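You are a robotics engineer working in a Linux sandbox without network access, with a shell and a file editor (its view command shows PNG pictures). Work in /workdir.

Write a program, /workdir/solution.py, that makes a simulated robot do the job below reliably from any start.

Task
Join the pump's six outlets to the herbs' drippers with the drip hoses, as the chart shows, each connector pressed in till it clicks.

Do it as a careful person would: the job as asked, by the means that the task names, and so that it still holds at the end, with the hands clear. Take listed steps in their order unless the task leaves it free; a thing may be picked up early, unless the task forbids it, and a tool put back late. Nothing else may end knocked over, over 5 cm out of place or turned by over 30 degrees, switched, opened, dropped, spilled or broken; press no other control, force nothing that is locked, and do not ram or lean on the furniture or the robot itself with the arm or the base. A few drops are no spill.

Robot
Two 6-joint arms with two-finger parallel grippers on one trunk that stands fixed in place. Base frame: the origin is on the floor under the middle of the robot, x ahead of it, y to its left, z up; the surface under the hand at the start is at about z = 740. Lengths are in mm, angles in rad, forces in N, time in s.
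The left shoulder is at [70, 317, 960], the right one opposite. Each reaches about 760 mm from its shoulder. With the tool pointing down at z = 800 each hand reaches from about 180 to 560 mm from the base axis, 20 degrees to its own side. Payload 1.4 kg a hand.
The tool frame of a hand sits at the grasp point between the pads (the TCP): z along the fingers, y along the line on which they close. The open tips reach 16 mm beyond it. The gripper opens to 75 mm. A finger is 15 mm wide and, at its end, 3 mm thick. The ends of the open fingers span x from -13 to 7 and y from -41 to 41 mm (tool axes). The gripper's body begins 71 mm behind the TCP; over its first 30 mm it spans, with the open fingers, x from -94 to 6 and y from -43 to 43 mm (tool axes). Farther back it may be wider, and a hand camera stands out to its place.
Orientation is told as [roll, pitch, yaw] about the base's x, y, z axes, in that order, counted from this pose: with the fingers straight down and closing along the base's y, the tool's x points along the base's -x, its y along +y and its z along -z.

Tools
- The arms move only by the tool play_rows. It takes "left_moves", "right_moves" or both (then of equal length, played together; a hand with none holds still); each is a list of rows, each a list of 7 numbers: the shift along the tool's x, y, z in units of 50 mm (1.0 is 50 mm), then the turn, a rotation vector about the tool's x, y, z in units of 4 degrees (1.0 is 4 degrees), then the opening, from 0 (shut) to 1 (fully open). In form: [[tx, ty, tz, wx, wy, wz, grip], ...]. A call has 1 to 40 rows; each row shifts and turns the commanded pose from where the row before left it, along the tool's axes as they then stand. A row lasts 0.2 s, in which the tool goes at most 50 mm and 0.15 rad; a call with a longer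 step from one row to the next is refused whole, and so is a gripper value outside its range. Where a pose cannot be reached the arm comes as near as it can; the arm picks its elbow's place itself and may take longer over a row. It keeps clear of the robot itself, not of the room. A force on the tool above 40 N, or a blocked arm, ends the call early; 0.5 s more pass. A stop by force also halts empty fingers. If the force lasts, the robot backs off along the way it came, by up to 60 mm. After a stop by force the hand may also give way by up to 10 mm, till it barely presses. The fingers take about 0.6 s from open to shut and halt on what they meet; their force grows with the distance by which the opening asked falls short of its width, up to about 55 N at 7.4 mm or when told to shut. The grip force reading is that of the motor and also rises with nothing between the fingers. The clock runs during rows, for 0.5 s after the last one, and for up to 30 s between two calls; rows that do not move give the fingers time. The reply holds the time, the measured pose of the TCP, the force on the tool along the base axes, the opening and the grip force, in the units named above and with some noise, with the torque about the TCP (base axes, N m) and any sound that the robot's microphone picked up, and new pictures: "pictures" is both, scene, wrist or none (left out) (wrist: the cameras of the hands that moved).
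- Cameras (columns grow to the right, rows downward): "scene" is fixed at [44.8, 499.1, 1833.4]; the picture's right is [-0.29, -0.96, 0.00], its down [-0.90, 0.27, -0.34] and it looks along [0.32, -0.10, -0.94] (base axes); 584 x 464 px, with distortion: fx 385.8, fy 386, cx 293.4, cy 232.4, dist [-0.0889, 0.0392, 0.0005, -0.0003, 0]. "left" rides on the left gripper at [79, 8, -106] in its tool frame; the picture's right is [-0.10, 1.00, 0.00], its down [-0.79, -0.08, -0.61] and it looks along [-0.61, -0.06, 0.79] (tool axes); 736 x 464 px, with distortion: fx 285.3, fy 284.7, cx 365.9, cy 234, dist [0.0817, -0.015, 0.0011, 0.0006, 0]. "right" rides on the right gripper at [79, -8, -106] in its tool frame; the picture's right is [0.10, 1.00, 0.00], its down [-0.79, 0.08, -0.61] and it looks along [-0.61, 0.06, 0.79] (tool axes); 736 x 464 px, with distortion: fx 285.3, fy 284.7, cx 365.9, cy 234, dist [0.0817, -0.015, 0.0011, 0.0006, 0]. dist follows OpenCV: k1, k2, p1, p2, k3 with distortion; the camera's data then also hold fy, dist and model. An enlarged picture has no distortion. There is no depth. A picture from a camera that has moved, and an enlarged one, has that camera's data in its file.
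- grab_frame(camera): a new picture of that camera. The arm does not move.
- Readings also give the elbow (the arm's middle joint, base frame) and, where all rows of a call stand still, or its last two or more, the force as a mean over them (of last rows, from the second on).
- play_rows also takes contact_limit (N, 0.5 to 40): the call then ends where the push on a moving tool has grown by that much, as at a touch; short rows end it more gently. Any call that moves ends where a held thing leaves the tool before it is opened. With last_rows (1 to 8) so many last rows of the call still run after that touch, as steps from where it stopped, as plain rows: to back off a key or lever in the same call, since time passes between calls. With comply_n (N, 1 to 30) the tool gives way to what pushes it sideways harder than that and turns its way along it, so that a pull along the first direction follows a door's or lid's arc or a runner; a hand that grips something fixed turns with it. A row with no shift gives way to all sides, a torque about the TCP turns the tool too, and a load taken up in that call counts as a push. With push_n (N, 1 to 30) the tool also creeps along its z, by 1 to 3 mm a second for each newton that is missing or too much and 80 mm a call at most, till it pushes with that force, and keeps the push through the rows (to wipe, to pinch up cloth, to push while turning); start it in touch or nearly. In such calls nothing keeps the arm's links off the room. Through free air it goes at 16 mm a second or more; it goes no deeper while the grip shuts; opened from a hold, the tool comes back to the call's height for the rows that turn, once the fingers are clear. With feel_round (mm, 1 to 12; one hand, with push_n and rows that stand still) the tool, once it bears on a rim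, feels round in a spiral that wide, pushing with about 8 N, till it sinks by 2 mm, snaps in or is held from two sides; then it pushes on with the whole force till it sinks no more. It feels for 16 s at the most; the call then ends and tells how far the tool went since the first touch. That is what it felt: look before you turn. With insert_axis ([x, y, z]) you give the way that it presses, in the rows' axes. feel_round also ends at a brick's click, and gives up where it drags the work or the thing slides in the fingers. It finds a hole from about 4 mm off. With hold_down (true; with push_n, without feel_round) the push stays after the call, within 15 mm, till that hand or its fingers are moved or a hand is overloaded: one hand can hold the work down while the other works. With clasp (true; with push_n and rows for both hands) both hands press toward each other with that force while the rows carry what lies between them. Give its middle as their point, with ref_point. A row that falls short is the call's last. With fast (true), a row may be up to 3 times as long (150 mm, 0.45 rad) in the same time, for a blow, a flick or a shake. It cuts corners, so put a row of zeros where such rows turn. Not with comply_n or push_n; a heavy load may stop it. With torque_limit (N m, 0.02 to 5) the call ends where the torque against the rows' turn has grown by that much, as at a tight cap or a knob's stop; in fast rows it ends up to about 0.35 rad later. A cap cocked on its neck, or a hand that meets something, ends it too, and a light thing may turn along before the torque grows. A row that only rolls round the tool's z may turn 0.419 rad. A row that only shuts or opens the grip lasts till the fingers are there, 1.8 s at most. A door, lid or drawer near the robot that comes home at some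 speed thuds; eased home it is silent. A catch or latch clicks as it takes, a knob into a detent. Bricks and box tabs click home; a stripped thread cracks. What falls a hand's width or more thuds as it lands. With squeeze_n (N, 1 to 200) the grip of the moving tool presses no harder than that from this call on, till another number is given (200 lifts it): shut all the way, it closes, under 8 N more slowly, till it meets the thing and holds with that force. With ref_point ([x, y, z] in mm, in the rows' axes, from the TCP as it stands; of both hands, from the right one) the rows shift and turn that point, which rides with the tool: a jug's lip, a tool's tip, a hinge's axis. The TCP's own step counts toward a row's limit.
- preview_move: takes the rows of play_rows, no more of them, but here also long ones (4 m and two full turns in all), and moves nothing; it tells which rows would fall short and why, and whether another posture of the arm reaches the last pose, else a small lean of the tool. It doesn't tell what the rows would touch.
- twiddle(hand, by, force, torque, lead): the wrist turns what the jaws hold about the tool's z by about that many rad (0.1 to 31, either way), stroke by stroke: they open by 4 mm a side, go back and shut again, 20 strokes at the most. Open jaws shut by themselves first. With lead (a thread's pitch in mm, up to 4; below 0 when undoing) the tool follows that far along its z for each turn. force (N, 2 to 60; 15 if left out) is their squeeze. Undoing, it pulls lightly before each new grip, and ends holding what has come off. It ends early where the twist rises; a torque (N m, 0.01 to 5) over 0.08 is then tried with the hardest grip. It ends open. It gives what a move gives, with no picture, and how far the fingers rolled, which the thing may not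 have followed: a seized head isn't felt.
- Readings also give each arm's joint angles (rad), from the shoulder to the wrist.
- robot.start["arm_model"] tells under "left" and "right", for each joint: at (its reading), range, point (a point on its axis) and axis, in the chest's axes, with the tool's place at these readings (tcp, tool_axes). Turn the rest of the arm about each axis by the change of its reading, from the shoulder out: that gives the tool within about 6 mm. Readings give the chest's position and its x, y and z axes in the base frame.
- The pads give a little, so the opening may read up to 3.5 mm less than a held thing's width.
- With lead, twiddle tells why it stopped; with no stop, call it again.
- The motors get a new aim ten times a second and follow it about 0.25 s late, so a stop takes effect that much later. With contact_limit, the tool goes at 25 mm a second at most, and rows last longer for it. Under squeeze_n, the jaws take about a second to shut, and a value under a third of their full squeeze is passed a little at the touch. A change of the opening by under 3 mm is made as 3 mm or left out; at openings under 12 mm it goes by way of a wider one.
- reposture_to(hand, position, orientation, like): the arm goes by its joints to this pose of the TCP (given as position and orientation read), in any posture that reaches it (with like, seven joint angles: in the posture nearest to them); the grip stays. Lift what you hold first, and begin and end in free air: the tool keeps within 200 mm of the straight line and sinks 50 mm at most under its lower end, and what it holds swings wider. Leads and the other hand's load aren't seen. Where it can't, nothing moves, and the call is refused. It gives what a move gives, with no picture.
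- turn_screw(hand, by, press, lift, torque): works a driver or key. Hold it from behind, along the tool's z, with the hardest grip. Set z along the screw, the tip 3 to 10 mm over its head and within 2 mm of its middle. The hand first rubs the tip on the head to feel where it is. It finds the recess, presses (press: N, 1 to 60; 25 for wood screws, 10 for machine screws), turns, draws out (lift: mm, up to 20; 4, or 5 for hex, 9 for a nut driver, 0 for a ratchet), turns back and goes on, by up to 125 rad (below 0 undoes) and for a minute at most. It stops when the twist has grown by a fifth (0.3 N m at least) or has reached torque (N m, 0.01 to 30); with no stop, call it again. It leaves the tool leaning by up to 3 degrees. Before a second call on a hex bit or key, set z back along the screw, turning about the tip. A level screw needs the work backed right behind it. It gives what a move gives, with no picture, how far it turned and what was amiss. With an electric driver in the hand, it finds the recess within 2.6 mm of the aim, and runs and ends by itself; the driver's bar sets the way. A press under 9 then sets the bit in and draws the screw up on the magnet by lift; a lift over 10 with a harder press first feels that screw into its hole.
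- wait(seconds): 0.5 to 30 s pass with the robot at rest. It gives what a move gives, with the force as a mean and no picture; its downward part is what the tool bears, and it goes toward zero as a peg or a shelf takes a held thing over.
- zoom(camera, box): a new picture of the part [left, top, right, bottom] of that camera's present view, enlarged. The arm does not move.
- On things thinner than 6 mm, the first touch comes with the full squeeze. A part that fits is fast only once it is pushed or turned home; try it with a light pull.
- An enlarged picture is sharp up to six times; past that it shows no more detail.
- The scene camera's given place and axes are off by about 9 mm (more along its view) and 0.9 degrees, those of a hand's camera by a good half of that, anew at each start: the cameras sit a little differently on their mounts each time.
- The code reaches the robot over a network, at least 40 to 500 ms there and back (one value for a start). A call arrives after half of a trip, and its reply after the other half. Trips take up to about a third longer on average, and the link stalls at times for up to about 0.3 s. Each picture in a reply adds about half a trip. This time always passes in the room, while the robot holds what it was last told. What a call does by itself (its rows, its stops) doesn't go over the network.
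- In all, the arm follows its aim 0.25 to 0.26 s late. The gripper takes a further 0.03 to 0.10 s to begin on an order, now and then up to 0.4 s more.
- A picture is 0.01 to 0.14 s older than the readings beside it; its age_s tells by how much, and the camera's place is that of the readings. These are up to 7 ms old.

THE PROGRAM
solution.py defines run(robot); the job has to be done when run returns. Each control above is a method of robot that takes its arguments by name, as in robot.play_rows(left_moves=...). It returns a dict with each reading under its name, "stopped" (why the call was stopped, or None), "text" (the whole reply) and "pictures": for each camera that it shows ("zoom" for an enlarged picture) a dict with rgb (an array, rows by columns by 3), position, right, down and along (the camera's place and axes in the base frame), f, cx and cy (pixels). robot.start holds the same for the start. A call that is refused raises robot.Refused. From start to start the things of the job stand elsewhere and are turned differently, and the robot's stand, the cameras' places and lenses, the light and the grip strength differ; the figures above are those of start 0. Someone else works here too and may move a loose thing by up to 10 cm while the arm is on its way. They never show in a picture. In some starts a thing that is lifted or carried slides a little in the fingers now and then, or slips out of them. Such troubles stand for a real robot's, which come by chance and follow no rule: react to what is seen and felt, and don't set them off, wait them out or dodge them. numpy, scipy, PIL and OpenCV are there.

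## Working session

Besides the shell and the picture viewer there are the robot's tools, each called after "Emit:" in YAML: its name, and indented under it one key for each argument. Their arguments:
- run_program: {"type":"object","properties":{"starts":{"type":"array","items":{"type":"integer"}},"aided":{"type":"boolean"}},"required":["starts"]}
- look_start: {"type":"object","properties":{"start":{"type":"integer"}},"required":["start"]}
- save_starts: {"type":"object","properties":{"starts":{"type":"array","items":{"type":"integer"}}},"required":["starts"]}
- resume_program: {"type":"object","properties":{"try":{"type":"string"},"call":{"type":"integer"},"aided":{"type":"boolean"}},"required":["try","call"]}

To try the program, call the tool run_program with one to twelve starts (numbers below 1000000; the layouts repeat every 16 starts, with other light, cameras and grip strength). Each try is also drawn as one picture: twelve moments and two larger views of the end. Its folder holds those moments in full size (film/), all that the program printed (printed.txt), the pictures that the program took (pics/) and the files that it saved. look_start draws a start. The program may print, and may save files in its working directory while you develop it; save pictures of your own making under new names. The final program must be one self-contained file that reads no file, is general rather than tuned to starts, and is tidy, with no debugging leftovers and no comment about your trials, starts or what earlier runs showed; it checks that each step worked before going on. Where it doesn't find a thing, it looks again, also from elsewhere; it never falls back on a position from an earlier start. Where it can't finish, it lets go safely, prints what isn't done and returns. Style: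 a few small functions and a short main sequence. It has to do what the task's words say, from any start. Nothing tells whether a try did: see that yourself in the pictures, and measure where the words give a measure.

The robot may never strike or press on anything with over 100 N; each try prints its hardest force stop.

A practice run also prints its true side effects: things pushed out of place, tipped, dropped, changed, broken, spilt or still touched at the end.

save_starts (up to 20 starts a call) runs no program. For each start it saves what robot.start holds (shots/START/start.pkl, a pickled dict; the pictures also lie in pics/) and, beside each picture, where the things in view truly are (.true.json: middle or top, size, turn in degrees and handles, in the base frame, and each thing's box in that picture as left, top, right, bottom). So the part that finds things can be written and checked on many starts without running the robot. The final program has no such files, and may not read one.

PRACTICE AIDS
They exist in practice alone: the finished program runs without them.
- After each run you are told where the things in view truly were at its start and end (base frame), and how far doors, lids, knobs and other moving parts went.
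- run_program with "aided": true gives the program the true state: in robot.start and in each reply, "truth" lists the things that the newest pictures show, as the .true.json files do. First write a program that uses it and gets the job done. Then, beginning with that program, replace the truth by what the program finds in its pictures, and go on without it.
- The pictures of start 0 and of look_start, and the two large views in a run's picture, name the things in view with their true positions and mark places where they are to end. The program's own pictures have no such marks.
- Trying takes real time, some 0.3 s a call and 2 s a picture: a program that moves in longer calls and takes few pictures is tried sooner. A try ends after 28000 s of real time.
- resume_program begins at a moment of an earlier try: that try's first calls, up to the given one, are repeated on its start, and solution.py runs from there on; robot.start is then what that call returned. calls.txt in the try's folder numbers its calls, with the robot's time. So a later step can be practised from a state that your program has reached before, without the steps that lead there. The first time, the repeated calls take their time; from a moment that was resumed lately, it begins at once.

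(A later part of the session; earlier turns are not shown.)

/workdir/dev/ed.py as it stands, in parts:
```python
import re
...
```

```bash
cd /workdir; cat > tmp/p53.py <<'E'
import sys; sys.path.insert(0,'dev')
from ed import sub, fn
fn('arm','play','''def play(plans):
    """Take each hand through its poses; raises Trouble if that is cut short or something is lost on the way."""
    first = next(iter(plans))
    for k in range(0, len(plans[first]), 40):
        moves = {hand.name + '_moves': [hand.row(*pose) for pose in poses[k:k + 40]] for hand, poses in plans.items()}
        try:
            reply = first.robot.play_rows(**moves)
        except first.robot.Refused as refusal:
            reply = {**first.robot.wait(seconds=0.5), 'stopped': str(refusal)}
        trouble = reply['stopped']
        for hand in (first, first.other):
            hand.read(reply)
            hand.heard += str(reply.get('heard') or '')
            if reply['stopped'] or hand in plans and 'hand out of reach' in reply['text']:
                if np.linalg.norm(hand.pm - hand.p) > 15:
                    trouble = trouble or f'the {hand.name} hand fell short'
                hand.p, hand.R = hand.pm, hand.Rm
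            elif hand in plans and np.linalg.norm(hand.p - plans[hand][k][0]) > 60:
                hand.take_up_drift()
            if hand.held and hand.width < GIRTH[hand.part][0]:
                hand.held, trouble = None, f'a connector slipped from the {hand.name} hand'
        if trouble:
            raise Trouble(trouble)
''')
sub('arm',"self.robot, self.name = robot, name","self.robot, self.name, self.other = robot, name, None")
sub('job',"    right, left, planter = Arm(robot, 'right'), Arm(robot, 'left'), Planter()\n","    right, left, planter = Arm(robot, 'right'), Arm(robot, 'left'), Planter()\n    right.other, left.other = left, right\n")
fn('sk','find_hole','''def find_hole(hand, mouth, R, yaw):
    """Set the held connector's pin into the socket; gives the push that is under way."""
    up, hand.heard = R[:, 2], ''
    mouth, looks = hover(hand, mouth, R, yaw)
    for _ in range(8):
        centre(hand, mouth, up)
        push = Push(hand, up)
        if push.clicks(8):
            return push
        view, depth = look_at_pin(hand, mouth), up @ (mouth - pin_place(hand))
        if depth > 3 and not pin_shows(hand, view):
            return push
        hidden = refit(hand, view)
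        place, score = summit(correlate(*top_patch(view, pin_place(hand), R, 85, 0.2, hidden), *looks))
        LOG('poke missed', push.touch - mouth, pin_place(hand) - mouth, 0.2 * place, score); RING(view, pin_place(hand) + 0.2 * R @ place, up)  #D
        if depth > 5.5 and score < 0.8:
            return push
        if score > (0.75 if np.linalg.norm(0.2 * place) > 3 else 0.5):
            aside = 0.85 * ((push.touch - mouth) @ R + 0.2 * place)
            mouth = mouth + R @ [*aside[:2], up @ (pin_place(hand) - mouth) + min(push.load, 10) / 4]
        push.go(-5.5, 0)
    raise Trouble('a pin did not find its hole')


def pull_out(hand, up):
    """Draw the held connector out of its socket; where the planter comes along instead, set it down and let go."""
    pull, hand.heard = Push(hand, up), ''
    for stroke in range(4, 33, 4):
        pull.go(-stroke, min(0, hand.force @ up))
        LOG('pull', stroke, hand.force, hand.pm, hand.heard)  #D
    if 'pop' not in hand.heard and hand.force @ up < -5:
        pull.go(0, 0)
        hand.grip(22)
        raise Trouble('a connector does not come out of its socket')
''')
sub('sk','''    """Press a pin home and tell whether it clicked; between''','''    """Press a pin home till it clicks; between''')
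sub('sk',"""        if 'snap' in hand.heard:
            return True
""","""        if 'snap' in hand.heard:
            break
""")
sub('sk',"""        push = Push(hand, up)
    return 'snap' in hand.heard
""","""        push = Push(hand, up)
""")
fn('job','plug_in','''def plug_in(left, planter, socket):
    """Press the held connector into the socket and let go of it; without a click, look whether it stands there."""
    push = find_hole(left, *planter.mouths[socket])
    face, axis = left.to_base(*left.held)[0] - 3 * UP, -push.up
    with suppress(Trouble):
        seat(left, push, planter.mouths[socket][0])
    with suppress(Trouble):
        left.grip(22)
    if 'snap' in left.heard:
        planter.clicked.add(socket)
    else:
        LOG('NOCLICK', socket)  #D
        track(left, face, axis, 5)
    planter.plugged[socket] = face, axis, left.R[:, 1]
    left.line(left.p + 50 * UP, step=15)
    left.rise(270)
''')
sub('job',"""    del planter.plugged[socket]
    left.line(left.p + 30 * UP, step=5)
""","""    pull_out(left, -axis)
    del planter.plugged[socket]
    planter.clicked.discard(socket)
""")
E
python3 tmp/p53.py; cat > tmp/e.py <<'E'


def run(robot):
    robot = robot
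    right, left, planter = Arm(robot, 'right'), Arm(robot, 'left'), Planter()
    right.other, left.other = left, right
    look_round(right, left, planter)
    outlet, dripper = planter.pairs[0]
    while dripper not in planter.plugged:
        advance(right, left, planter, outlet, dripper, 0)
    LOG('TEST unplug')
    unplug(left, planter, dripper)
    SCN(robot)
    LOG('TEST done')
E
./mk.sh dev/job.py tmp/e.py; W=200 ./lg.sh 049_start243 925 970 | cut -c1-260; sed -n '/^\[948\]/,/^\[957\]/p' runs/049_start243/log.txt | sed 's/  */ /g' | cut -c1-330
```

```text
[929] fit [388.05 -95.61 910.27] [-0.37 -0.71 -0.6 ] moved [ -1.03 1.99 -19.97] 0.81
[931] fit [391.02 -98.81 913.34] [-0.37 -0.72 -0.59] moved [ 2.98 -3.2 3.08] 0.84
[934] fit [ 390.58 -101.51 914.81] [-0.37 -0.71 -0.6 ] moved [-0.44 -2.7 1.47] 0.82
[936] fit [ 390.89 -101.01 914.47] [-0.37 -0.71 -0.6 ] moved [ 0.31 0.5 -0.34] 0.83
[936] clasp rear (([ 3.33, -0.09, 24.91]), ([ 0.31, -0. , 0.95]))
[943] landing (([ 325. , -198.17, 740. ]), 55) False
[947] seen (([ 341.59, -154.04, 743.47]), ([-0.95, -0.32, -0.02])) 0.001349931 []
[949] fit [ 341.49 -112.79 772.3 ] [-0.95 -0.32 -0.02] moved [-0.1 41.25 28.83] 0.0
[949] fit [ 338.94 -149.43 742.86] [-0.95 -0.32 -0.02] moved [-2.65 4.61 -0.6 ] 0.0
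[949] fit [ 356.29 -156.24 760.38] [-0.95 -0.32 -0.02] moved [14.7 -2.2 16.91] 0.0
[949] fit [ 360.95 -169.12 760.87] [-0.95 -0.32 -0.02] moved [ 19.36 -15.08 17.41] 0.0
[950] fit [333.15 -91.38 758.32] [-1. 0.01 -0.08] moved [-8.44 62.66 14.86] 0.9
[951] R t 1523.2 3 cmd [312.2 -91.2 787.3] err [ 2.6 -18.7 12.6] [-0.2 0.2 5.5] F [-0.9 -0.7 1.5] w 25.9 ["right hand: row 3 (row 3: the arm would meet the robot's body; short by 21.0 mm and 0.087 rad
[951] TROUBLE the right hand fell short advance>take_second_end>pick_pin>reach_down>line>route>play
[954] R t 1525.4 5 cmd [ 288.5 -112.1 882.4] err [ 26.3 2.2 -82.5] [0. 0. 0.] F [-0.7 -0.5 0.7] w 25.9 ["right hand: row 1 (row 1: the arm would meet the robot's body; short by 16.0 mm and 0.0 rad)"]
[955] R t 1526.7 3 cmd [ 334.8 -109.9 839.9] err [-3. -1.6 -1.5] [-0.6 0.5 -0. ] F [-1.7 1.5 -1.4] w 25.9 ['the right forearm leant on something, up to 6 N']
[956] R t 1528.6 13 cmd [ 326. -347. 1060.] err [-19.3 218.8 -98.3] [-4.4 12.1 17.4] F [0.9 0.4 0. ] w 25.9 stopped in row 7 (right hand): the force on the tool passed its limit at 45 N (the readings 
[956] TROUBLE stopped in row 7 (right hand): the force on the tool passed its limit at 45 N (the readings are from after the stop) (hand on the other arm); the commanded pose is now the measured one r
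[964] landing (([ 325. , -198.17, 740. ]), 55) True
[965] L t 1544.2 40 cmd [ 317.6 -204.2 949. ] err [ 18.9 26.9 191.2] [ -0.8 -46.6 -12.1] F [-1.6 2. -1.6] w 12.7 ["left hand: row 12 (row 12: the arm can't take that pose from this posture; short by 1
[965] TROUBLE the left hand fell short advance>take_second_end>route>play
[948] R t 1521.3 8 cmd [ 321.8 -160.8 824.4] err [0.7 0.1 1.9] [0. 0. 0.2] F [0.3 0. 1.3] w 25.9 
[949] fit [ 341.49 -112.79 772.3 ] [-0.95 -0.32 -0.02] moved [-0.1 41.25 28.83] 0.0
[949] fit [ 338.94 -149.43 742.86] [-0.95 -0.32 -0.02] moved [-2.65 4.61 -0.6 ] 0.0
[949] fit [ 356.29 -156.24 760.38] [-0.95 -0.32 -0.02] moved [14.7 -2.2 16.91] 0.0
[949] fit [ 360.95 -169.12 760.87] [-0.95 -0.32 -0.02] moved [ 19.36 -15.08 17.41] 0.0
[950] fit [333.15 -91.38 758.32] [-1. 0.01 -0.08] moved [-8.44 62.66 14.86] 0.9
[951] R t 1523.2 3 cmd [312.2 -91.2 787.3] err [ 2.6 -18.7 12.6] [-0.2 0.2 5.5] F [-0.9 -0.7 1.5] w 25.9 ["right hand out of reach, approached as far as the arm can: row 3 (row 3: the arm would meet the robot's body; short by 21.0 mm and 0.087 rad)"]
[951] TROUBLE the right hand fell short advance>take_second_end>pick_pin>reach_down>line>route>play
[953] R t 1524.5 2 cmd [ 314.8 -109.9 799.9] err [0. 0. 0.] [0. 0. 0.] F [-1.4 -0.3 0.2] w 25.9 
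[954] R t 1525.4 5 cmd [ 288.5 -112.1 882.4] err [ 26.3 2.2 -82.5] [0. 0. 0.] F [-0.7 -0.5 0.7] w 25.9 ["right hand out of reach, approached as far as the arm can: row 1 (row 1: the arm would meet the robot's body; short by 16.0 mm and 0.0 rad)"]
[955] R t 1526.7 3 cmd [ 334.8 -109.9 839.9] err [-3. -1.6 -1.5] [-0.6 0.5 -0. ] F [-1.7 1.5 -1.4] w 25.9 ['the right forearm leant on something, up to 6 N']
[956] R t 1528.6 13 cmd [ 326. -347. 1060.] err [-19.3 218.8 -98.3] [-4.4 12.1 17.4] F [0.9 0.4 0. ] w 25.9 stopped in row 7 (right hand): the force on the tool passed its limit at 45 N (the readings are from after the stop) (hand on the other arm); the comm 
[956] TROUBLE stopped in row 7 (right hand): the force on the tool passed its limit at 45 N (the readings are from after the stop) (hand on the other arm); the commanded pose is now the measured one recover>park>route>play
[958] R t 1529.9 2 cmd [ 306.7 -128.2 961.7] err [ 0.3 0.5 -0.2] [ 0. -0.1 0.2] F [-1.8 -1.8 -3.5] w 25.9 
[959] R t 1531.6 5 cmd [ 286.8 -127.2 1047.6] err [ 1.7 2.3 -1.4] [ 0.3 -0.9 -0.2] F [-0.2 0.3 -0.9] w 25.9 
[960] R t 1533.9 8 cmd [ 326. -347. 1060.] err [-0.6 0.9 0.8] [ 0.3 -0.6 -0.6] F [-0.6 0.7 -0.6] w 25.9 
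[961] R t 1537.0 12 cmd [ 304.4 -315.4 970. ] err [1.2 0.3 0.7] [-0.3 -0.6 -0.9] F [-1. 1.5 -1.6] w 0.0 
[962] L t 1539.0 7 cmd [ 394.4 -100. 1070. ] err [11.7 18.9 47.5] [-11.3 7.4 0.2] F [-1.8 0.3 -2.7] w 12.7 
[963] L t 1540.1 2 cmd [ 370. -48.2 1070. ] err [11.4 17.9 37.7] [-11. 7.3 0.3] F [ 0.5 0.4 -1.6] w 12.7 
[964] landing (array([ 325. , -198.17, 740. ]), 55) True
[965] L t 1544.2 40 cmd [ 317.6 -204.2 949. ] err [ 18.9 26.9 191.2] [ -0.8 -46.6 -12.1] F [-1.6 2. -1.6] w 12.7 ["left hand out of reach, approached as far as the arm can: row 12 (row 12: the arm can't take that pose from this posture; short by 11.0 mm and 0.035 rad)"]
[965] TROUBLE the left hand fell short advance>take_second_end>route>play
[967] R t 1545.7 2 cmd [ 304.7 -315.4 970.1] err [0.8 1. 0.4] [ 0.3 -0.5 -0.3] F [-0.3 -0.5 0.2] w 25.9 
[968] R t 1547.0 3 cmd [ 324.7 -315.4 1010.1] err [0.9 1.4 1.3] [ 0.3 -0.8 -0.2] F [-3. 0.1 -1.1] w 25.9 
[969] R t 1550.3 13 cmd [ 326. -347. 1060.] err [0.1 1. 0.2] [-0.1 -0.6 -0.1] F [ 0.8 -0.4 1.4] w 25.9 
[970] L t 1551.2 1 cmd [ 336.5 -177.3 1140.2] err [ 0.8 -0.4 4.6] [-0.9 -0.7 -0.2] F [-1.9 2.2 -1.8] w 12.7 
[971] L t 1559.9 40 cmd [ 370. -158.2 881.3] err [0.3 0.7 1.7] [ 0. -0.6 -0. ] F [ 2.2 -1.9 0.4] w 12.7 
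[972] L t 1561.2 3 cmd [ 370. -158.2 821.3] err [2. 0.1 2. ] [-0.1 -0.6 -0.1] F [ 3.1 -3.4 0.4] w 12.7 
[973] L t 1562.5 3 cmd [ 370. -158.2 807.3] err [ 1.9 -0.3 3. ] [ 0. -0.6 0. ] F [0.1 0.9 1.3] w 12.7 
[974] L t 1564.4 6 cmd [ 370. -158.2 807.3] err [1.7 0.9 2.2] [ 0.2 -0.5 0. ] F [ 1.1 -0.9 0. ] w 12.7 
[975] L t 1566.3 6 cmd [ 369.2 -158.6 806.2] err [2. 1.1 2.2] [ 0.2 -0.5 -0.1] F [0.2 0.4 0. ] w 12.7 
[976] L t 1567.4 2 cmd [ 369.2 -158.6 803.6] err [2.2 1.1 3. ] [ 0.1 -0.6 -0. ] F [-0.7 0.4 0.7] w 12.7 
[977] L t 1568.5 2 cmd [ 369.2 -158.6 801. ] err [2.2 1.4 2.1] [ 0.1 -0.6 -0. ] F [-0.8 0.4 1.2] w 12.7 
[978] L t 1569.6 2 cmd [ 369.2 -158.6 798.4] err [2.9 0.7 3. ] [ 0.1 -0.7 0. ] F [ 2.3 -0.8 0.4] w 12.7 
[979] L t 1570.7 2 cmd [ 369.2 -158.6 795.8] err [2.9 0.5 2.8] [ 0.1 -0.7 0. ] F [-1.1 -0.6 -0.1] w 12.7 
[980] L t 1571.7 2 cmd [ 369.2 -158.6 793.2] err [2.6 0.7 2.6] [ 0.1 -0.6 -0. ] F [-4.8 2.6 0.9] w 12.7 
[981] L t 1572.8 2 cmd [ 369.2 -158.6 790.6] err [1.5 0.6 2.8] [ 0.2 -0.6 -0.2] F [-3.3 2.2 0.3] w 12.7 
[982] L t 1573.9 2 cmd [ 369.2 -158.6 788. ] err [2.2 1. 2.7] [ 0.1 -0.6 -0. ] F [-1.2 0.3 0.1] w 12.7 
[983] L t 1575.0 2 cmd [ 369.2 -158.6 785.4] err [2.5 1. 2.7] [ 0.1 -0.6 -0. ] F [0.4 0.2 1.3] w 12.7 
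[984] L t 1576.1 2 cmd [ 369.2 -158.6 782.8] err [2.4 0.7 3.1] [ 0.1 -0.7 -0.1] F [ 0.1 -0.1 0.6] w 12.7 
[985] L t 1577.1 2 cmd [ 369.2 -158.6 780.2] err [2.6 1. 2.7] [ 0.1 -0.6 -0. ] F [0.1 0.3 1.3] w 12.7 
[986] L t 1578.4 2 cmd [ 369.2 -158.6 780.2] err [1.7 1.3 1.3] [ 0.4 -0.2 -0.1] F [ 0.3 -1.6 -1. ] w 39.7 
[987] L t 1580.9 8 cmd [ 370. -158.2 1040. ] err [ 0.6 2.3 -1.2] [ 0.4 0.3 -0.2] F [ 3.6 -2.5 0. ] w 39.7 
[988] L t 1585.5 20 cmd [ 251. 490.8 1060. ] err [ 1. -0.5 2.3] [ 0.2 0.1 -0.1] F [-0.7 -1.4 -0.9] w 39.7 
[989] R t 1587.4 6 cmd [ 298.2 -149.8 1020. ] err [1.4 1.6 0.3] [ 0.1 -0.6 -0.4] F [-1.2 -0.4 -1.2] w 0.0 
[990] lying (array([ 395.06, -130.46, 757.27]), array([ 0.11, -0.99, -0. ])) 0.40351328
[990] lying (array([ 383.09, -158.95, 757.43]), array([-0.97, -0.24, -0.08])) 0.0
[991] R t 1590.8 11 cmd [ 393.8 -119.5 836.3] err [0.5 0.5 4.2] [ 0.1 -0.4 -0.4] F [-0.3 1. 1.1] w 28.1 
[992] fit [ 377.67 -132.42 744.65] [ 0.12 -0.99 -0.05] moved [-17.39 -1.96 -12.62] 0.95
[993] R t 1592.2 2 cmd [ 376.4 -121.5 772.3] err [3.3 2.8 2.1] [ 0.3 -0.2 -0.1] F [-0.1 -0.7 0.6] w 28.1 
[994] fit [ 371.56 -133.52 748.45] [ 0.13 -0.99 -0.03] moved [-6.12 -1.1 3.8 ] 0.86
[995] R t 1593.7 2 cmd [ 370.2 -122.6 765.8] err [3.4 1.8 0.9] [ 0.2 -0.2 -0.3] F [0.1 0. 1.4] w 28.1 
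[996] R t 1595.5 6 cmd [ 370.2 -122.6 765.8] err [1.6 0.9 0.4] [ 0.1 0. -0.2] F [1.3 0.3 0.1] w 28.1 
[997] R t 1596.6 2 cmd [ 370.2 -122.6 763.2] err [2.1 1.2 0.8] [ 0.2 -0.2 -0.3] F [-0.5 -0.7 0.9] w 28.1 
[998] R t 1597.7 2 cmd [ 370.2 -122.6 760.6] err [2.3 1.3 1.3] [ 0.2 -0.2 -0.3] F [ 0.2 -0.4 3.7] w 28.1 
[999] R t 1598.8 2 cmd [ 370.2 -122.6 758. ] err [2.3 1.2 3.4] [ 0.2 -0.2 -0.3] F [-2.1 -0.4 7.5] w 27.8 
[999] clasp waist (array([14.02, 2.46, 10.62]), array([ 0.99, -0. , -0.15]))
[1000] R t 1600.0 2 cmd [ 370.2 -122.6 758. ] err [5.3 2.2 3.2] [ 0.4 -0.9 -0.3] F [-0.1 0. 5.2] w 12.7 
[1001] R t 1601.3 3 cmd [ 370.2 -122.6 798. ] err [ 1.6 0.6 -0.2] [-0. -0.2 -0.2] F [ 0.3 -0.4 -1. ] w 12.7 
[1002] R t 1603.6 8 cmd [ 370.2 -122.6 1070. ] err [ 0.8 -0.5 -0.1] [ 0.1 -0.2 -0.2] F [-2. -0.4 -1. ] w 12.7 
[1003] R t 1609.1 24 cmd [ 470. -158.2 811. ] err [1. 2. 1.2] [ 0.1 -0.4 0.1] F [ 0.5 -0.4 1.1] w 12.7 
[1004] R t 1610.4 3 cmd [ 470. -158.2 797. ] err [1.7 1.2 0.3] [-0. -0.3 0. ] F [-0.5 0.1 1.1] w 12.7 
[1005] R t 1611.5 2 cmd [ 470. -158.2 794.4] err [1.8 0.5 1.1] [-0. -0.3 0. ] F [-0.5 0.1 0.6] w 12.7 
[1006] R t 1612.6 2 cmd [ 470. -158.2 791.8] err [1.7 1. 1.5] [-0. -0.3 0. ] F [-0.7 -0.8 -0.3] w 12.7 
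[1007] R t 1613.9 2 cmd [ 470. -158.2 789.2] err [1.7 1.3 1.1] [-0. -0.3 0. ] F [-2.7 -0.2 0.6] w 12.7 
[1008] R t 1615.0 2 cmd [ 470. -158.2 786.6] err [2.3 1.6 1.4] [-0. -0.3 0. ] F [0.1 1.4 0.3] w 12.7 
[1009] R t 1616.1 2 cmd [ 470. -158.2 784. ] err [1.6 1.1 0.7] [-0. -0.3 0. ] F [1.4 0.6 0.1] w 12.7 
[1010] R t 1617.2 2 cmd [ 470. -158.2 781.4] err [2.2 0.6 0.6] [-0. -0.3 0. ] F [-1.8 -0.5 0.4] w 12.7 
[1011] R t 1618.2 2 cmd [ 470. -158.2 778.8] err [ 1.3 0.4 -0.2] [-0. -0.2 0. ] F [ 1.8 0.3 -0.2] w 12.7 
[1012] R t 1619.3 2 cmd [ 470. -158.2 776.2] err [1.8 0.7 0.6] [-0. -0.3 0. ] F [0.3 0.5 0.2] w 12.7 
[1013] R t 1620.4 2 cmd [ 470. -158.2 773.6] err [1.7 1.4 1.2] [-0. -0.3 0. ] F [-0.7 0.3 -0.1] w 12.7 
[1014] R t 1621.5 2 cmd [ 470. -158.2 771. ] err [2. 0.9 0.3] [-0. -0.2 0. ] F [-2.3 -0.7 0.4] w 12.7 
[1015] R t 1622.8 2 cmd [ 470. -158.2 771. ] err [2.1 1.1 0.3] [ 0.1 -0.3 0.1] F [-1. 0.1 0.6] w 39.7 
[1016] R t 1625.2 8 cmd [ 470. -158.2 1040. ] err [ 1.5 -0.2 -2.6] [ 0.1 -0. -0. ] F [0.4 1. 0.5] w 39.7 
[1017] L t 1626.3 2 cmd [ 251. 490.8 1060. ] err [ 1.7 -0. 2.1] [ 0.1 0.1 -0.2] F [ 0.3 -0.5 0.3] w 39.7 
[1018] R t 1628.2 6 cmd [ 290.7 -125.7 1020. ] err [0.3 0.6 0.5] [ 0.2 -0.1 0.1] F [2.7 1.5 1.1] w 0.0 
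[1019] lying (array([ 502.9 , -149.56, 768.12]), array([-0.82, -0.58, -0.06])) 0.14503248
[1019] lying (array([ 486.12, -171.3 , 774.33]), array([-0.65, 0.76, -0.07])) 0.0
[1019] option (array([ 486.12, -171.3 , 774.33]), array([-0.65, 0.76, -0.07]), -32) 0.3
[1020] R t 1631.2 9 cmd [ 472.5 -155.4 855.3] err [0.5 0.2 0.8] [ 0.1 -0. 0.1] F [-3.2 -2.2 -0.1] w 25.9 
[1021] fit [ 482.35 -185.81 749.39] [-0.4 0.79 -0.45] moved [ -3.76 -14.51 -24.93] 0.87
[1022] R t 1632.8 3 cmd [ 472.9 -167.2 778.4] err [ 1.4 -0. -0.4] [ 0.1 -0.2 -0. ] F [-3.3 -1.5 0.8] w 25.9 
[1023] fit [ 475.65 -186.31 748.03] [-0.42 0.79 -0.44] moved [-6.71 -0.5 -1.36] 0.72
[1024] R t 1634.3 3 cmd [ 472.9 -167.2 850. ] err [-0.2 -0.9 -0.7] [ 0. 0.1 -0.1] F [ 1.8 1.6 -1.6] w 25.9 
[1024] option (array([ 502.9 , -149.56, 768.12]), array([-0.82, -0.58, -0.06]), -32) -1.1503248
[1025] R t 1636.0 4 cmd [ 493.3 -179.7 854.2] err [ 1.6 -1.3 1. ] [-0.1 -0.6 -0.3] F [ 1.9 1.8 -0.7] w 28.9 
[1026] fit [ 482.13 -189.48 744.96] [-0.44 0.8 -0.41] moved [ -3.99 -18.18 -29.36] 0.94
[1027] R t 1637.6 3 cmd [ 486.9 -198.3 776.9] err [0.5 0.2 2. ] [-0. -0.1 0. ] F [ 0.6 -0.4 0.1] w 28.9 
[1028] fit [ 475.06 -189.96 743.71] [-0.42 0.78 -0.46] moved [-7.06 -0.48 -1.25] 0.92
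[1029] R t 1639.2 3 cmd [ 479.7 -198.5 766.3] err [0.5 0.2 0.1] [-0.1 0. 0.2] F [ 1.4 0.7 -0.3] w 28.9 
[1030] R t 1640.3 2 cmd [ 479.7 -198.5 763.7] err [ 0.6 -0.3 0.9] [-0. -0. 0.1] F [0. 0. 0.9] w 28.9 
[1031] R t 1641.3 2 cmd [ 479.7 -198.5 761.1] err [ 0.4 -0.5 0.8] [-0. -0. 0.1] F [-0.1 0.1 0.4] w 28.9 
[1032] R t 1642.4 2 cmd [ 479.7 -198.5 758.5] err [ 0.4 -0.1 1.2] [-0. 0.2 0.2] F [-3.5 -0.2 4.2] w 28.9 
[1032] clasp waist (array([12.6 , -0.26, 14.03]), array([0.95, 0. , 0.3 ]))
[1033] R t 1643.7 2 cmd [ 479.7 -198.5 758.5] err [2.6 0.3 0.9] [ 0.1 -0.1 -0.2] F [-2.1 -0.9 3. ] w 12.7 
[1034] R t 1645.0 3 cmd [ 479.7 -198.5 798.5] err [ 0.7 0. -1. ] [ 0.1 0.2 -0.2] F [ 1.7 0.3 -1.3] w 12.7 
[1035] R t 1647.3 8 cmd [ 479.7 -198.5 1070. ] err [ 0.6 -0.6 -3.4] [-0. 0.3 -0.1] F [-2. -0.5 -1.7] w 12.7 
[1036] R t 1653.3 26 cmd [ 445. -158.2 808.5] err [ 1.8 -0.6 1.9] [-0.1 -0. 0.1] F [2.9 1. 1.6] w 12.7 
[1037] R t 1654.6 3 cmd [ 445. -158.2 794.5] err [1.5 0.6 0.5] [-0.1 -0. 0.1] F [0.6 0.2 0.6] w 12.7 
[1038] R t 1655.6 2 cmd [ 445. -158.2 791.9] err [1. 0.4 0.1] [-0.2 0.1 0.1] F [ 1.5 0.2 -0.2] w 12.7 
[1039] R t 1656.7 2 cmd [ 445. -158.2 789.3] err [ 1.4 -0.6 0.6] [-0.1 0. 0.1] F [1. 1.1 0.6] w 12.7 
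[1040] R t 1657.8 2 cmd [ 445. -158.2 786.7] err [1.1 0.4 0.2] [-0.1 0. 0.1] F [ 0.8 0.9 -0.7] w 12.7 
[1041] R t 1658.8 2 cmd [ 445. -158.2 784.1] err [ 0.7 -0. 0.2] [-0.1 0. 0.1] F [ 1.9 -0.2 -0.1] w 12.7 
[1042] R t 1659.9 2 cmd [ 445. -158.2 781.5] err [ 1.1 -0.6 1. ] [-0.1 0. 0.1] F [-3.1 -1.2 1.2] w 12.7 
[1043] R t 1661.0 2 cmd [ 445. -158.2 778.9] err [ 1.4 -0.4 0.1] [-0.1 0. 0. ] F [-3.3 -1.2 0.3] w 12.7 
[1044] R t 1662.1 2 cmd [ 445. -158.2 776.3] err [1.6 0.5 0.6] [-0. -0.1 0.1] F [-1.7 -0.6 0.9] w 12.7 
[1045] R t 1663.2 2 cmd [ 445. -158.2 773.7] err [1.2 0.2 1. ] [-0.1 -0.1 0.1] F [-0.1 0.6 -0.1] w 12.7 
[1046] R t 1664.3 2 cmd [ 445. -158.2 771.1] err [0.9 0.3 0.6] [-0.1 0. 0.1] F [-2.9 -1.3 0.7] w 12.7 
[1047] R t 1665.4 2 cmd [ 445. -158.2 768.5] err [ 0.6 -0.8 0.5] [-0.2 0.1 0. ] F [ 0.2 -0.2 0.8] w 12.7 
[1048] R t 1666.7 2 cmd [ 445. -158.2 768.5] err [ 0.9 -1.1 -1.5] [-0.1 -0.1 0. ] F [ 2.2 1.2 -0.5] w 39.7 
[1049] R t 1669.2 9 cmd [ 445. -158.2 1040. ] err [-1. -0. -2.] [-0. 0.3 -0.3] F [ 0.2 -0.1 -0.6] w 39.7 
[1050] L t 1670.2 2 cmd [ 251. 490.8 1060. ] err [ 1.9 -0. 2. ] [ 0. 0. -0.3] F [-0.6 0. 0. ] w 39.7 
[1051] R t 1671.9 5 cmd [ 290.7 -125.7 1020. ] err [ 1.7 1.8 -1.4] [-0.2 -0.3 0. ] F [0.3 0.4 0.2] w 0.0 
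[1052] lying (array([ 425.73, -124.49, 761.68]), array([-0.98, -0.22, -0.04])) 0.0
[1052] lying (array([ 430.46, -150.3 , 768.13]), array([-0.81, -0.58, -0.08])) 3.7650603e-05
[1052] option (array([ 430.46, -150.3 , 768.13]), array([-0.81, -0.58, -0.08]), -32) 0.29962352
[1053] R t 1674.4 7 cmd [ 413.5 -162.6 849.1] err [ 0.9 -1.6 -1. ] [ 0.1 -0.3 -0.5] F [0.2 1.4 1.5] w 25.9 
[1054] fit [ 422.24 -163.34 754.96] [-0.61 -0.64 -0.46] moved [ -8.22 -13.05 -13.17] 0.91
[1055] R t 1675.8 2 cmd [ 407.8 -178.5 783.9] err [ 2.6 -0.2 1.3] [ 0.1 -0.5 -0.1] F [-0.1 1.4 1.4] w 25.9 
< truncated lines 141-328 >
...F [2. 0.7 0.1] w 12.7 
[1233] R t 1945.7 2 cmd [ 445. -158.2 768.5] err [-1.3 -0.2 0.5] [ 0.2 0.2 -0. ] F [ 4.5 1.1 -1.2] w 12.7 
[1234] R t 1947.0 2 cmd [ 445. -158.2 768.5] err [-0.8 0.6 0.6] [-0.1 -0. -0.1] F [ 0.5 1. -0.1] w 39.7 
[1235] R t 1949.5 9 cmd [ 445. -158.2 1040. ] err [-1.5 -0.8 -0.9] [-0.1 0.4 -0.2] F [3.4 0.3 2.6] w 39.7 
[1236] L t 1950.5 2 cmd [ 251. 490.8 1060. ] err [-0.2 0.9 -1.5] [-0.2 0.2 -0.1] F [-0.5 -0.5 0.1] w 39.7 
[1237] R t 1952.2 5 cmd [ 290.7 -125.7 1020. ] err [ 0.2 -0. 0.4] [-0.1 -0.2 0.3] F [2. 1.2 0.9] w 0.0 
[1238] lying (array([ 486.84, -198.51, 756.96]), array([-0.96, 0.27, 0.07])) 0.0
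[1238] lying (array([ 472.15, -141.93, 771.22]), array([-0.8 , 0.59, -0.07])) 0.0
[1238] option (array([ 472.15, -141.93, 771.22]), array([-0.8 , 0.59, -0.07]), -32) 0.3
[1239] R t 1955.2 8 cmd [ 455.3 -129.5 852.2] err [-0. -0. 0.7] [0.1 0.2 0.2] F [-2.5 -1.6 -0.5] w 25.9 
[1240] fit [ 462.59 -150.68 755.43] [-0.77 0.62 -0.15] moved [ -9.56 -8.76 -15.79] 0.89
[1241] R t 1956.6 2 cmd [ 446.3 -137.6 784.4] err [0.1 1.1 2. ] [-0. -0. 0.4] F [0.1 0.5 1.6] w 25.9 
[1242] fit [ 459.08 -152.51 753.02] [-0.76 0.62 -0.17] moved [-3.5 -1.82 -2.41] 0.93
[1243] R t 1958.2 3 cmd [ 442.9 -139.3 772. ] err [-0.3 0.7 0.2] [0.1 0. 0.2] F [ 0.4 -0.2 0.9] w 20.0 
[1244] R t 1959.3 2 cmd [ 442.9 -139.3 769.4] err [-0.6 1.5 1.1] [0.1 0.1 0.2] F [-1. -1.6 0.5] w 20.0 
[1245] R t 1960.4 2 cmd [ 442.9 -139.3 766.8] err [-0.5 0.3 0.6] [0.1 0. 0.2] F [ 0.7 -0.1 0. ] w 20.0 
[1246] R t 1961.5 2 cmd [ 442.9 -139.3 764.2] err [-0.4 0.6 1.9] [0.1 0. 0.2] F [-0.8 0.6 2.6] w 20.0 
[1247] R t 1962.5 2 cmd [ 442.9 -139.3 761.6] err [-0.4 0.6 3.3] [0.1 0.1 0.1] F [-3.4 0.2 9. ] w 19.7 
[1248] R t 1963.8 3 cmd [ 442.9 -139.3 766.9] err [-0.2 0.6 -0.2] [ 0.1 -0.1 0.2] F [ 0. 0.5 -0.5] w 20.0 
[1249] fit [ 457.17 -151.23 754. ] [-0.76 0.62 -0.16] moved [-1.91 1.27 0.98] 0.88
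[1250] R t 1965.3 2 cmd [ 441. -138. 766.9] err [ 0.8 0. -0.4] [ 0.1 -0.2 0.2] F [1.9 2.3 0.4] w 20.0 
[1251] R t 1966.5 2 cmd [ 441. -138. 766.9] err [ 0.5 -0.2 -0.8] [ 0.2 -0.3 0.2] F [0.6 1.4 0.1] w 8.1 
[1252] R t 1968.9 8 cmd [ 447.2 -143.1 763.9] err [-0.2 -0.2 1.3] [ 0.1 -0.3 0. ] F [-3.2 -0.8 4.9] w 8.1 
[1252] clasp pin (array([-4.94, 0.22, 16.35]), array([ 0.92, -0. , -0.39]))
[1253] R t 1970.1 2 cmd [ 447.2 -143.1 763.9] err [0.3 1.3 1.5] [ 0.1 -0.6 0. ] F [ 0. -0.6 2.9] w 3.8 
[1254] R t 1971.4 3 cmd [ 447.2 -143.1 803.9] err [-1.3 -0.4 -0.3] [-0.1 -0. -0. ] F [ 0.7 -0.2 -1.6] w 3.8 
[1254] option (array([ 486.84, -198.51, 756.96]), array([-0.96, 0.27, 0.07]), -32) 0.3
[1255] R t 1972.7 3 cmd [ 447.2 -143.1 880. ] err [-1. -1.6 -0.4] [-0.1 -0. -0. ] F [-0.3 -0.6 -2. ] w 3.8 
[1256] R t 1974.6 6 cmd [ 447.2 -143.1 1070. ] err [-2.3 -0.3 0.2] [ 0.1 0.1 -0.1] F [-3.8 -1.9 -3.3] w 3.8 
[1257] R t 1979.3 20 cmd [ 383.2 -115. 933. ] err [-2.3 0.4 -0. ] [-0.3 -0.1 -0.3] F [-0.9 -1. 0.1] w 3.8 
[1258] L t 1983.6 17 cmd [ 398.8 -65. 1018.5] err [0.1 0.3 2.5] [-0. 0.2 -0.1] F [ 3.8 -2.6 1.5] w 35.6 
[1259] fit [388.54 -95.99 907.2 ] [-0.37 -0.73 -0.58] moved [ 2. 2.78 -22.68] 0.85
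[1260] L t 1986.0 7 cmd [402.7 -71.3 953.5] err [0.7 1.3 1.7] [0.3 0.1 0.1] F [-0.3 0.2 0.9] w 35.6 
[1261] fit [ 390.7 -100.16 909.56] [-0.38 -0.73 -0.57] moved [ 2.16 -4.17 2.35] 0.86
[1262] L t 1987.8 4 cmd [399.1 -84.4 926.2] err [0.3 1.7 2.4] [-0.1 -0.1 0. ] F [ 1.7 -1.4 1.3] w 35.6 
[1263] L t 1989.7 6 cmd [399.1 -84.4 926.2] err [1.2 0.6 1. ] [-0. -0. 0.1] F [-2.2 2.1 -0.6] w 35.6 
[1264] L t 1991.5 6 cmd [398.5 -84.7 925.7] err [0.6 1. 0.1] [ 0.1 0.2 -0. ] F [-1.2 1.4 -0.8] w 35.6 
[1265] fit [ 390.41 -103.09 911.36] [-0.38 -0.73 -0.57] moved [-0.29 -2.92 1.8 ] 0.86
[1266] L t 1993.0 1 cmd [398.9 -87.3 928. ] err [2.1 0.6 0.4] [-0.1 0.1 0.2] F [-5.4 2.5 -0.6] w 35.6 
[1267] L t 1994.8 6 cmd [398.9 -87.3 928. ] err [ 1.4 1. -0.3] [-0. 0.2 0.1] F [ 1.1 -0.6 0.3] w 35.6 
[1268] L t 1996.7 6 cmd [398.2 -87.8 928.1] err [ 1.3 1.1 -0.7] [0.1 0.3 0.1] F [-0.6 0.1 -0.1] w 35.6 
[1269] fit [ 390.84 -102.9 911.75] [-0.38 -0.73 -0.57] moved [0.43 0.18 0.39] 0.88
[1269] clasp rear (array([ 5.06, -0.02, 23.6 ]), array([ 0.31, -0. , 0.95]))
[1270] L t 1998.5 2 cmd [398.2 -87.8 928.1] err [ 0.9 0.8 -1.2] [-0. -0. 0.1] F [1.8 0. 0.1] w 12.7 
[1271] R t 1999.8 2 cmd [ 382.7 -114.9 933. ] err [-1. -0.3 -0.5] [-0.1 -0.2 -0.1] F [-0.9 -0.6 0.9] w 21.6 
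[1272] R t 2001.5 5 cmd [ 356.2 -187.3 946.7] err [ 0.2 1.2 -0.4] [-0.2 -0.2 0. ] F [ 1.2 0.2 -2.9] w 21.6 
[1273] R t 2003.2 5 cmd [ 304.4 -315.4 970. ] err [-0. 0.7 -0.5] [ 0.3 -0. -0. ] F [1.2 0.7 1.5] w 0.0 
[1274] L t 2004.8 5 cmd [ 398.2 -87.8 1070. ] err [ 1.2 0.9 -1.2] [0. 0.6 0.2] F [-3.8 2.1 -2.2] w 12.7 
[1275] L t 2005.9 2 cmd [ 370. -48.2 1070. ] err [ 1.5 1.1 -0.4] [0.2 0.2 0.2] F [ 4. -2.4 2.4] w 12.7 
[1276] landing (array([ 325. , -198.17, 740. ]), 55) False
[1277] L t 2015.6 40 cmd [ 319.1 -150.9 883.5] err [1.1 0.1 0.4] [-0.1 -0.3 -0.1] F [ 3.3 -5.2 -0.7] w 12.7 
[1278] L t 2023.1 34 cmd [ 350.8 -161.3 860. ] err [1.6 0.3 1.1] [ 0. -0.3 -0.1] F [ 2.4 -1.4 0.3] w 12.7 
[1279] L t 2025.0 6 cmd [393.8 -99.9 845. ] err [2.8 0.8 0. ] [ 0.2 -0.4 0.1] F [1.3 0.4 0.2] w 12.7 
[1280] seen (array([ 364.67, -190.39, 747.39]), array([-0.89, -0.45, -0.03])) 0.0 []
[1281] R t 2027.5 7 cmd [ 346. -199.8 828.4] err [-0.2 -1.3 -0.7] [ 0. -0.2 0.3] F [-2.5 -1. 0.4] w 25.9 
[1282] fit [ 361.21 -161.57 755.93] [-0.9 -0.42 -0.09] moved [-3.45 28.82 8.53] 0.92
[1283] R t 2028.9 2 cmd [ 342.3 -170.4 784.9] err [ 0.1 0.1 -1.4] [ 0.1 -0.3 0.1] F [0.1 0.1 1.4] w 25.9 
[1284] fit [ 358.21 -156.19 754.88] [-0.9 -0.41 -0.11] moved [-3.01 5.38 -1.04] 0.87
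[1285] R t 2030.5 3 cmd [ 339.2 -164.9 773.9] err [-0.1 -0.5 0. ] [ 0.1 -0.2 0.5] F [ 0.9 -0.5 0.8] w 20.0 
[1286] R t 2031.6 2 cmd [ 339.2 -164.9 771.3] err [-0.5 -0.2 -0.1] [ 0.1 -0. 0.4] F [ 0. 0.4 -0.1] w 20.0 
[1287] R t 2032.7 2 cmd [ 339.2 -164.9 768.7] err [-0.3 0.1 0. ] [ 0.1 -0. 0.4] F [-0.7 -0.5 1.4] w 20.0 
[1288] R t 2033.7 2 cmd [ 339.2 -164.9 766.1] err [-0.3 -0.1 1.4] [ 0.1 -0. 0.3] F [-3.4 -2. 11.9] w 20.0 
[1289] R t 2034.9 2 cmd [ 339.2 -164.9 769.5] err [ 0. -0.1 -1. ] [ 0.1 -0. 0.3] F [-0.4 -0.4 0.7] w 20.0 
[1290] fit [ 356.96 -155.17 755.43] [-0.9 -0.42 -0.11] moved [-1.25 1.01 0.54] 0.85
[1291] R t 2036.1 1 cmd [ 338. -164. 769.5] err [ 0.8 -0.4 -0.8] [ 0.2 -0.1 0. ] F [ 1.9 1. -1.2] w 20.0 
[1292] R t 2037.4 2 cmd [ 338. -164. 769.5] err [ 0.7 -0.6 -0.9] [ 0.2 -0.1 0. ] F [ 0.6 0.3 -0.2] w 8.1 
[1293] R t 2039.7 8 cmd [ 345.2 -160.6 766.5] err [ 0.6 -1.1 0.9] [ 0.1 -0. 0. ] F [-2.8 -2. 10.8] w 8.1 
[1293] clasp pin (array([-4.54, 1.21, 16.98]), array([ 0.9 , 0. , -0.44]))
[1294] R t 2040.9 2 cmd [ 345.2 -160.6 766.5] err [ 1.4 -1.4 0.9] [-0.4 -0.4 -0.2] F [-2.1 -1.8 10.9] w 3.8 
[1295] R t 2042.2 3 cmd [ 345.2 -160.6 806.5] err [-0.2 -2.1 -1.9] [-0.1 -0.1 -0. ] F [ 0.8 -0.4 -2.3] w 3.8 
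[1296] L t 2050.9 40 cmd [370. -92.7 952.1] err [ 0.5 -0.4 -1.3] [-0.1 0.6 0.4] F [ 0.1 0.4 -0.7] w 12.7 
[1297] L t 2053.0 7 cmd [374.7 -90.4 980. ] err [ 1.1 0.7 -1.4] [-0.2 0.2 -0. ] F [-0.8 1. -0.5] w 12.7 
[1298] L t 2054.7 5 cmd [374.7 -20.4 980. ] err [1.7 0.2 1. ] [-0.1 -0.1 -0. ] F [ 4. -3.5 1.4] w 12.7 
[1298] R t 2054.7 5 cmd [ 345.2 -160.6 930. ] err [-0.7 -2.3 -0.4] [-0.1 -0.1 0.1] F [-0.1 0.1 -1.5] w 3.8 
[1299] L t 2057.2 9 cmd [439.5 131.4 960. ] err [1.2 0.1 0.3] [-0.2 -0.2 -0.2] F [-2.1 2.4 -0.5] w 12.7 
[1299] R t 2057.2 9 cmd [376.5 -45. 932.7] err [-0.1 0.7 -0.4] [-0.3 0.2 -0.2] F [-1.9 -0.8 -0.4] w 3.8 
[1300] L t 2058.8 4 cmd [437.6 129.5 872.6] err [ 0.8 0.1 -0.4] [-0.6 0.1 -0.2] F [-0.7 -0.5 0.3] w 12.7 
[1301] held (array([ 3.92, 0.89, 23.94]), array([ 0.3 , -0. , 0.95])) 0.5135838805449138
[1301] socket [439.46 131.43 815.61] [-0.8 0.39 0.02] 0.8894821996390836
[1302] L t 2060.4 3 cmd [435.4 130.2 857.6] err [0.8 0.6 0.1] [-0. 0.2 0.1] F [-3.2 0.8 -1. ] w 12.7 
[1303] held (array([ 4.3 , 0.88, 23.54]), array([ 0.29, -0.01, 0.96])) 0.48716443455453473
[1303] socket [438.67 131.82 815.64] [ 1.01 -0.9 -0.05] 0.8560829112880773
[1304] L t 2061.8 1 cmd [435.9 129.1 855.6] err [0.2 0.4 0.6] [0. 0.3 0. ] F [0. 0.1 0.5] w 12.7 
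[1305] L t 2062.7 1 cmd [436.5 129.1 853.6] err [ 0.3 -0.1 0.6] [-0. 0.2 0. ] F [-1.2 0.2 0.6] w 12.7 
[1306] L t 2063.7 1 cmd [436.5 129.4 851.6] err [ 0.4 -0.1 0.3] [-0. 0.2 0. ] F [ 1.1 -0.4 1.2] w 12.7 
[1306] poke from [ 0.06 -0.25 1.57] [ 1.1 -0.4 1.2]
[1307] L t 2064.6 1 cmd [436.5 129.5 849.1] err [ 0.8 -0.1 0.7] [-0. 0.2 0.1] F [-0.5 0.3 1.1] w 12.7 
[1308] L t 2065.5 1 cmd [436.5 129.6 846.6] err [ 0.3 -0.5 1.3] [-0.2 -0. 0.1] F [ 1.8 -0.5 2.5] w 12.7 
[1309] L t 2066.4 1 cmd [436.4 129.8 844.1] err [ 0.8 -0.8 2.7] [-0.1 -0.1 0.1] F [ 1. -1.5 3.8] w 12.7 
[1310] L t 2067.5 2 cmd [434.1 130.9 841.7] err [ 3.2 -1.2 2.7] [-0.3 -0.6 0.2] F [-3.5 1.5 2.3] w 12.7 
[1311] L t 2068.6 2 cmd [436.4 130. 839.1] err [ 0.9 -0.5 4.2] [-0.1 -0.1 0.1] F [-4.6 2.3 8.6] w 12.7 
[1312] L t 2070.2 4 cmd [428.4 133.6 836.9] err [ 8.4 -4.1 6. ] [-0.8 -2. -0. ] F [-1.3 -0.1 9.2] w 12.7 
[1312] poke to 8 15.0 [-1.3 -0.1 9.2] 
[1314] L t 2071.3 1 cmd [427.8 134. 834.5] err [ 9.1 -4.1 6.9] [-1. -2.2 0. ] F [ 0.2 -0.2 13.8] w 12.7 
[1315] L t 2072.4 2 cmd [423.8 135.8 832.1] err [12.9 -6.1 8.7] [-1.3 -3.1 -0.1] F [-0.8 0. 16.5] w 12.7 
[1316] L t 2073.5 2 cmd [421.4 137. 829.7] err [15.1 -6.9 10.2] [-1.5 -3.4 0. ] F [-1.1 0.9 17.3] w 12.7 
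[1316] poke to 16 22.5 [-1.1 0.9 17.3] 
[1317] L t 2078.4 21 cmd [421.4 137. 829.7] err [15.8 -6. 8.2] [-1.6 -3.5 -0.6] F [ 3.2 -1.2 13.3] w 12.7 ['heard: snap']
[1317] wiggled [ 3.2 -1.2 13.3] snap
[1318] L t 2079.4 2 cmd [424.1 135.9 827.1] err [12.8 -5.6 9.9] [-1.3 -2.9 -0.5] F [-2.4 1.7 16.9] w 12.7 
[1318] poke to 16 25.0 [-2.4 1.7 16.9] snap
[1319] L t 2081.3 6 cmd [436.4 130.1 836.5] err [ 1.2 -0.8 2.3] [-0.2 -0.1 -0.2] F [ 2.7 -0.9 4.6] w 12.7 
[1320] L t 2082.2 1 cmd [436.4 130. 838.9] err [ 1.4 -0.3 0.4] [-0.2 -0.2 -0.2] F [ 0.2 -0.2 -1.4] w 12.7 
[1320] poke rest 12.8 [ 0.2 -0.2 -1.4]
[1321] L t 2083.7 2 cmd [436.4 130. 838.9] err [ 1.2 -0.8 0.3] [-0.1 -0.1 -0.2] F [-1.9 1.4 -0.2] w 21.9 
[1322] L t 2085.1 4 cmd [436.4 130. 888.9] err [ 1.1 -0.6 -0.8] [ 0.1 0.2 -0.2] F [-0.9 0.2 -0.9] w 21.9 
[1323] L t 2086.7 4 cmd [ 436.4 130. 1010. ] err [-0.1 0. -0.9] [ 0.1 0.1 -0.2] F [-3.1 2.5 -2.1] w 21.9 
[1324] L t 2095.2 37 cmd [ 393.8 6.2 1018. ] err [ 0.6 -0.8 -0.2] [ 0.1 -0.1 -0.2] F [-4.1 1.8 -1.5] w 35.9 
[1325] fit [383.87 -29.69 905.29] [-0.36 -0.73 -0.58] moved [ 2.61 -2.08 -24.17] 0.84
[1326] L t 2097.7 7 cmd [397.7 -4.8 951.6] err [ 0.6 -0.1 0.5] [ 0.1 -0.2 0.2] F [-0.3 0.1 2.2] w 35.9 
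[1327] fit [386.75 -33.2 907.58] [-0.37 -0.74 -0.57] moved [ 2.88 -3.52 2.29] 0.85
[1328] L t 2099.4 4 cmd [395. -17.2 924.1] err [0.9 1.6 0.5] [ 0.2 -0.2 0.1] F [-4.7 2.1 0.4] w 35.9 
[1329] L t 2101.3 6 cmd [395. -17.2 924.1] err [0.9 0.3 0.3] [ 0.2 -0.2 0.1] F [-2. 0.4 -0.2] w 35.9 
[1330] fit [387.19 -35.85 908.1 ] [-0.37 -0.74 -0.56] moved [ 0.44 -2.64 0.52] 0.85
[1331] L t 2102.5 1 cmd [395.6 -19.9 924.6] err [ 2.1 -0. -0.6] [ 0.2 -0.2 0.2] F [-3.7 1.3 -0.5] w 35.9 
[1332] L t 2104.4 6 cmd [395.6 -19.9 924.6] err [ 1.8 -0.2 -0.6] [ 0.2 -0.1 0.2] F [-2. 1.4 0.1] w 35.9 
[1333] L t 2106.2 6 cmd [394.7 -19.8 924.9] err [ 1.6 0.2 -1.5] [0.3 0. 0.2] F [ 1.8 -0.4 -0.3] w 35.9 
[1334] fit [387.86 -35.63 908.63] [-0.37 -0.74 -0.56] moved [0.67 0.22 0.53] 0.87
[1334] clasp rear (array([ 5.34, 0.16, 22.75]), array([0.32, 0. , 0.95]))
[1335] L t 2107.8 2 cmd [394.7 -19.8 924.9] err [ 1.4 0.6 -1.5] [ 0.3 -0.2 0.2] F [-1.2 0.1 -0.3] w 12.7 
[1336] R t 2109.1 2 cmd [376.5 -44.9 932.7] err [ 0.3 0.4 -0.7] [-0. -0.2 -0.2] F [1.1 0.9 0.4] w 21.6 
[1337] R t 2110.8 5 cmd [ 349.5 -118.7 943.2] err [ 0.2 -0.1 -1.5] [-0.1 0. 0.1] F [ 2. 0.4 -0.4] w 21.6 
[1338] R t 2114.7 16 cmd [ 326. -347. 1060.] err [-0.9 -0.1 -0.8] [ 0.1 -0.2 0.2] F [ 0.4 -2.1 0.3] w 21.6 
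[1339] L t 2120.3 25 cmd [355.9 267.6 980. ] err [ 1.8 -0.2 -1. ] [0.1 0.1 0.2] F [ 1.5 0.2 -0.8] w 12.7 
[1340] L t 2122.4 7 cmd [354.9 267. 845.4] err [ 0.1 -0.7 0.9] [-0.4 -0.3 -0.1] F [-0.4 -0.3 1.7] w 12.7 
[1341] held (array([ 4.78, 1.28, 23.61]), array([ 0.3 , -0.01, 0.95])) 0.5302717847915931
[1341] socket [355.9 267.63 789.13] [-0.27 0.51 0.02] 0.9556235297284801
[1342] L t 2124.1 3 cmd [353.3 267.6 831.1] err [ 0.7 -0.6 0.7] [-0.1 -0.4 -0.3] F [0.2 0.4 1.8] w 12.7 
[1343] held (array([ 4.89, 0.76, 24.58]), array([ 0.31, -0. , 0.95])) 0.5245130982482252
[1343] socket [355.63 268.14 789.16] [ 0.95 -0.44 -0.03] 0.9517059415603681
[1344] L t 2125.5 1 cmd [353.4 268. 829.1] err [-0.2 -1.3 -0. ] [-0.1 -0.2 -0.2] F [0. 0.5 1.4] w 12.7 
[1345] L t 2126.4 1 cmd [354.2 268.7 827.2] err [-1. -1.3 -0.2] [-0.2 -0.1 -0.2] F [-1.4 -0.4 0.5] w 12.7 
[1346] L t 2127.3 1 cmd [354.6 268.9 826.9] err [-0.8 -1.3 0.2] [-0.2 -0.1 -0.2] F [-1.2 -0.6 -0.4] w 12.7 
[1347] L t 2128.2 1 cmd [355. 269. 826.1] err [-0.6 -1.5 0.2] [-0.1 -0.2 -0.1] F [-0.2 -0.1 0.5] w 12.7 
[1347] poke from [ 0.08 -0.28 1.22] [-0.2 -0.1 0.5]
[1348] L t 2129.1 1 cmd [355. 269.1 823.6] err [-0.1 -1.8 1.1] [-0.1 -0.2 -0.2] F [-0.7 -0.1 0.8] w 12.7 
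[1349] L t 2130.0 1 cmd [355. 269.2 821.1] err [-0. -1.6 1.2] [-0.1 -0.2 -0.1] F [-0.4 0.4 0.8] w 12.7 
[1350] L t 2130.9 1 cmd [355. 269.3 818.7] err [ 0.3 -1. 1.9] [-0.2 -0.3 -0.1] F [ 0. -1. 3.9] w 12.7 
[1351] L t 2132.0 2 cmd [352.6 269.8 816.2] err [ 2.6 -1.8 2. ] [-0.5 -0.6 -0.2] F [ 0.5 -0.5 6.8] w 12.7 
[1352] L t 2133.1 2 cmd [348.5 270.5 813.8] err [ 6.4 -2.8 3.5] [-0.6 -1.5 -0.1] F [-2.8 0.1 7.1] w 12.7 
[1353] L t 2134.0 1 cmd [348.3 270.6 811.3] err [ 6.4 -3.3 4.6] [-0.6 -1.5 -0.3] F [-0.1 0.3 12.8] w 12.7 
[1353] poke to 8 15.0 [-0.1 0.3 12.8] 
[1355] L t 2135.3 2 cmd [343.5 271.5 808.9] err [11.1 -3.9 6.4] [-0.8 -2.7 -0.2] F [-1.4 -0.8 14.2] w 12.7 
[1356] L t 2136.2 1 cmd [342.3 271.7 806.4] err [12.4 -3.4 7.1] [-0.8 -2.5 0.2] F [ 0.1 -0.6 18.6] w 12.7 
[1356] poke to 16 20.0 [ 0.1 -0.6 18.6] 
[1357] L t 2141.1 21 cmd [342.3 271.7 806.4] err [12.5 -3.9 4.9] [-0.6 -2.8 -0.8] F [ 2.3 0.6 14. ] w 12.7 ['heard: snap']
[1357] wiggled [ 2.3 0.6 14. ] snap
[1358] L t 2142.0 1 cmd [342.4 271.8 803.9] err [12.4 -3.5 6.9] [-0.6 -2.8 -0.6] F [-1.8 1. 22.7] w 12.7 
[1358] poke to 16 22.5 [-1.8 1. 22.7] snap
[1359] L t 2143.7 5 cmd [354.9 269.6 811.4] err [ 0.8 -2. 1. ] [-0.4 -0.1 -0.2] F [ 0.4 -0.5 0.1] w 12.7 
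[1359] poke rest 14.8 [ 0.4 -0.5 0.1]
[1360] L t 2144.8 2 cmd [354.9 269.6 811.4] err [ 0.7 -1.9 0.6] [-0.3 -0. -0.2] F [-1.1 -0.4 1. ] w 21.6 
[1361] L t 2146.3 4 cmd [354.9 269.6 861.4] err [-0.9 -1.3 0.2] [-0.2 -0.1 0.1] F [-0.1 -1.4 -2.2] w 21.6 
[1362] L t 2148.0 5 cmd [ 354.9 269.6 1010. ] err [-1.8 -2. -0.3] [-0.3 -0.2 0. ] F [-2.4 0.7 -1.1] w 21.6 
[1363] JOINED 3 11
[1364] R t 2149.3 2 cmd [ 326. -347. 1060.] err [-0.3 -0.1 -0.1] [ 0.1 -0.2 0.2] F [-0.2 -0.7 -1.2] w 21.6 
[1365] L t 2153.1 16 cmd [ 251. 490.8 1060. ] err [-2.1 0.1 -0.5] [ 0.1 0.1 -0. ] F [ 0.1 -0.6 0.5] w 21.6 
```

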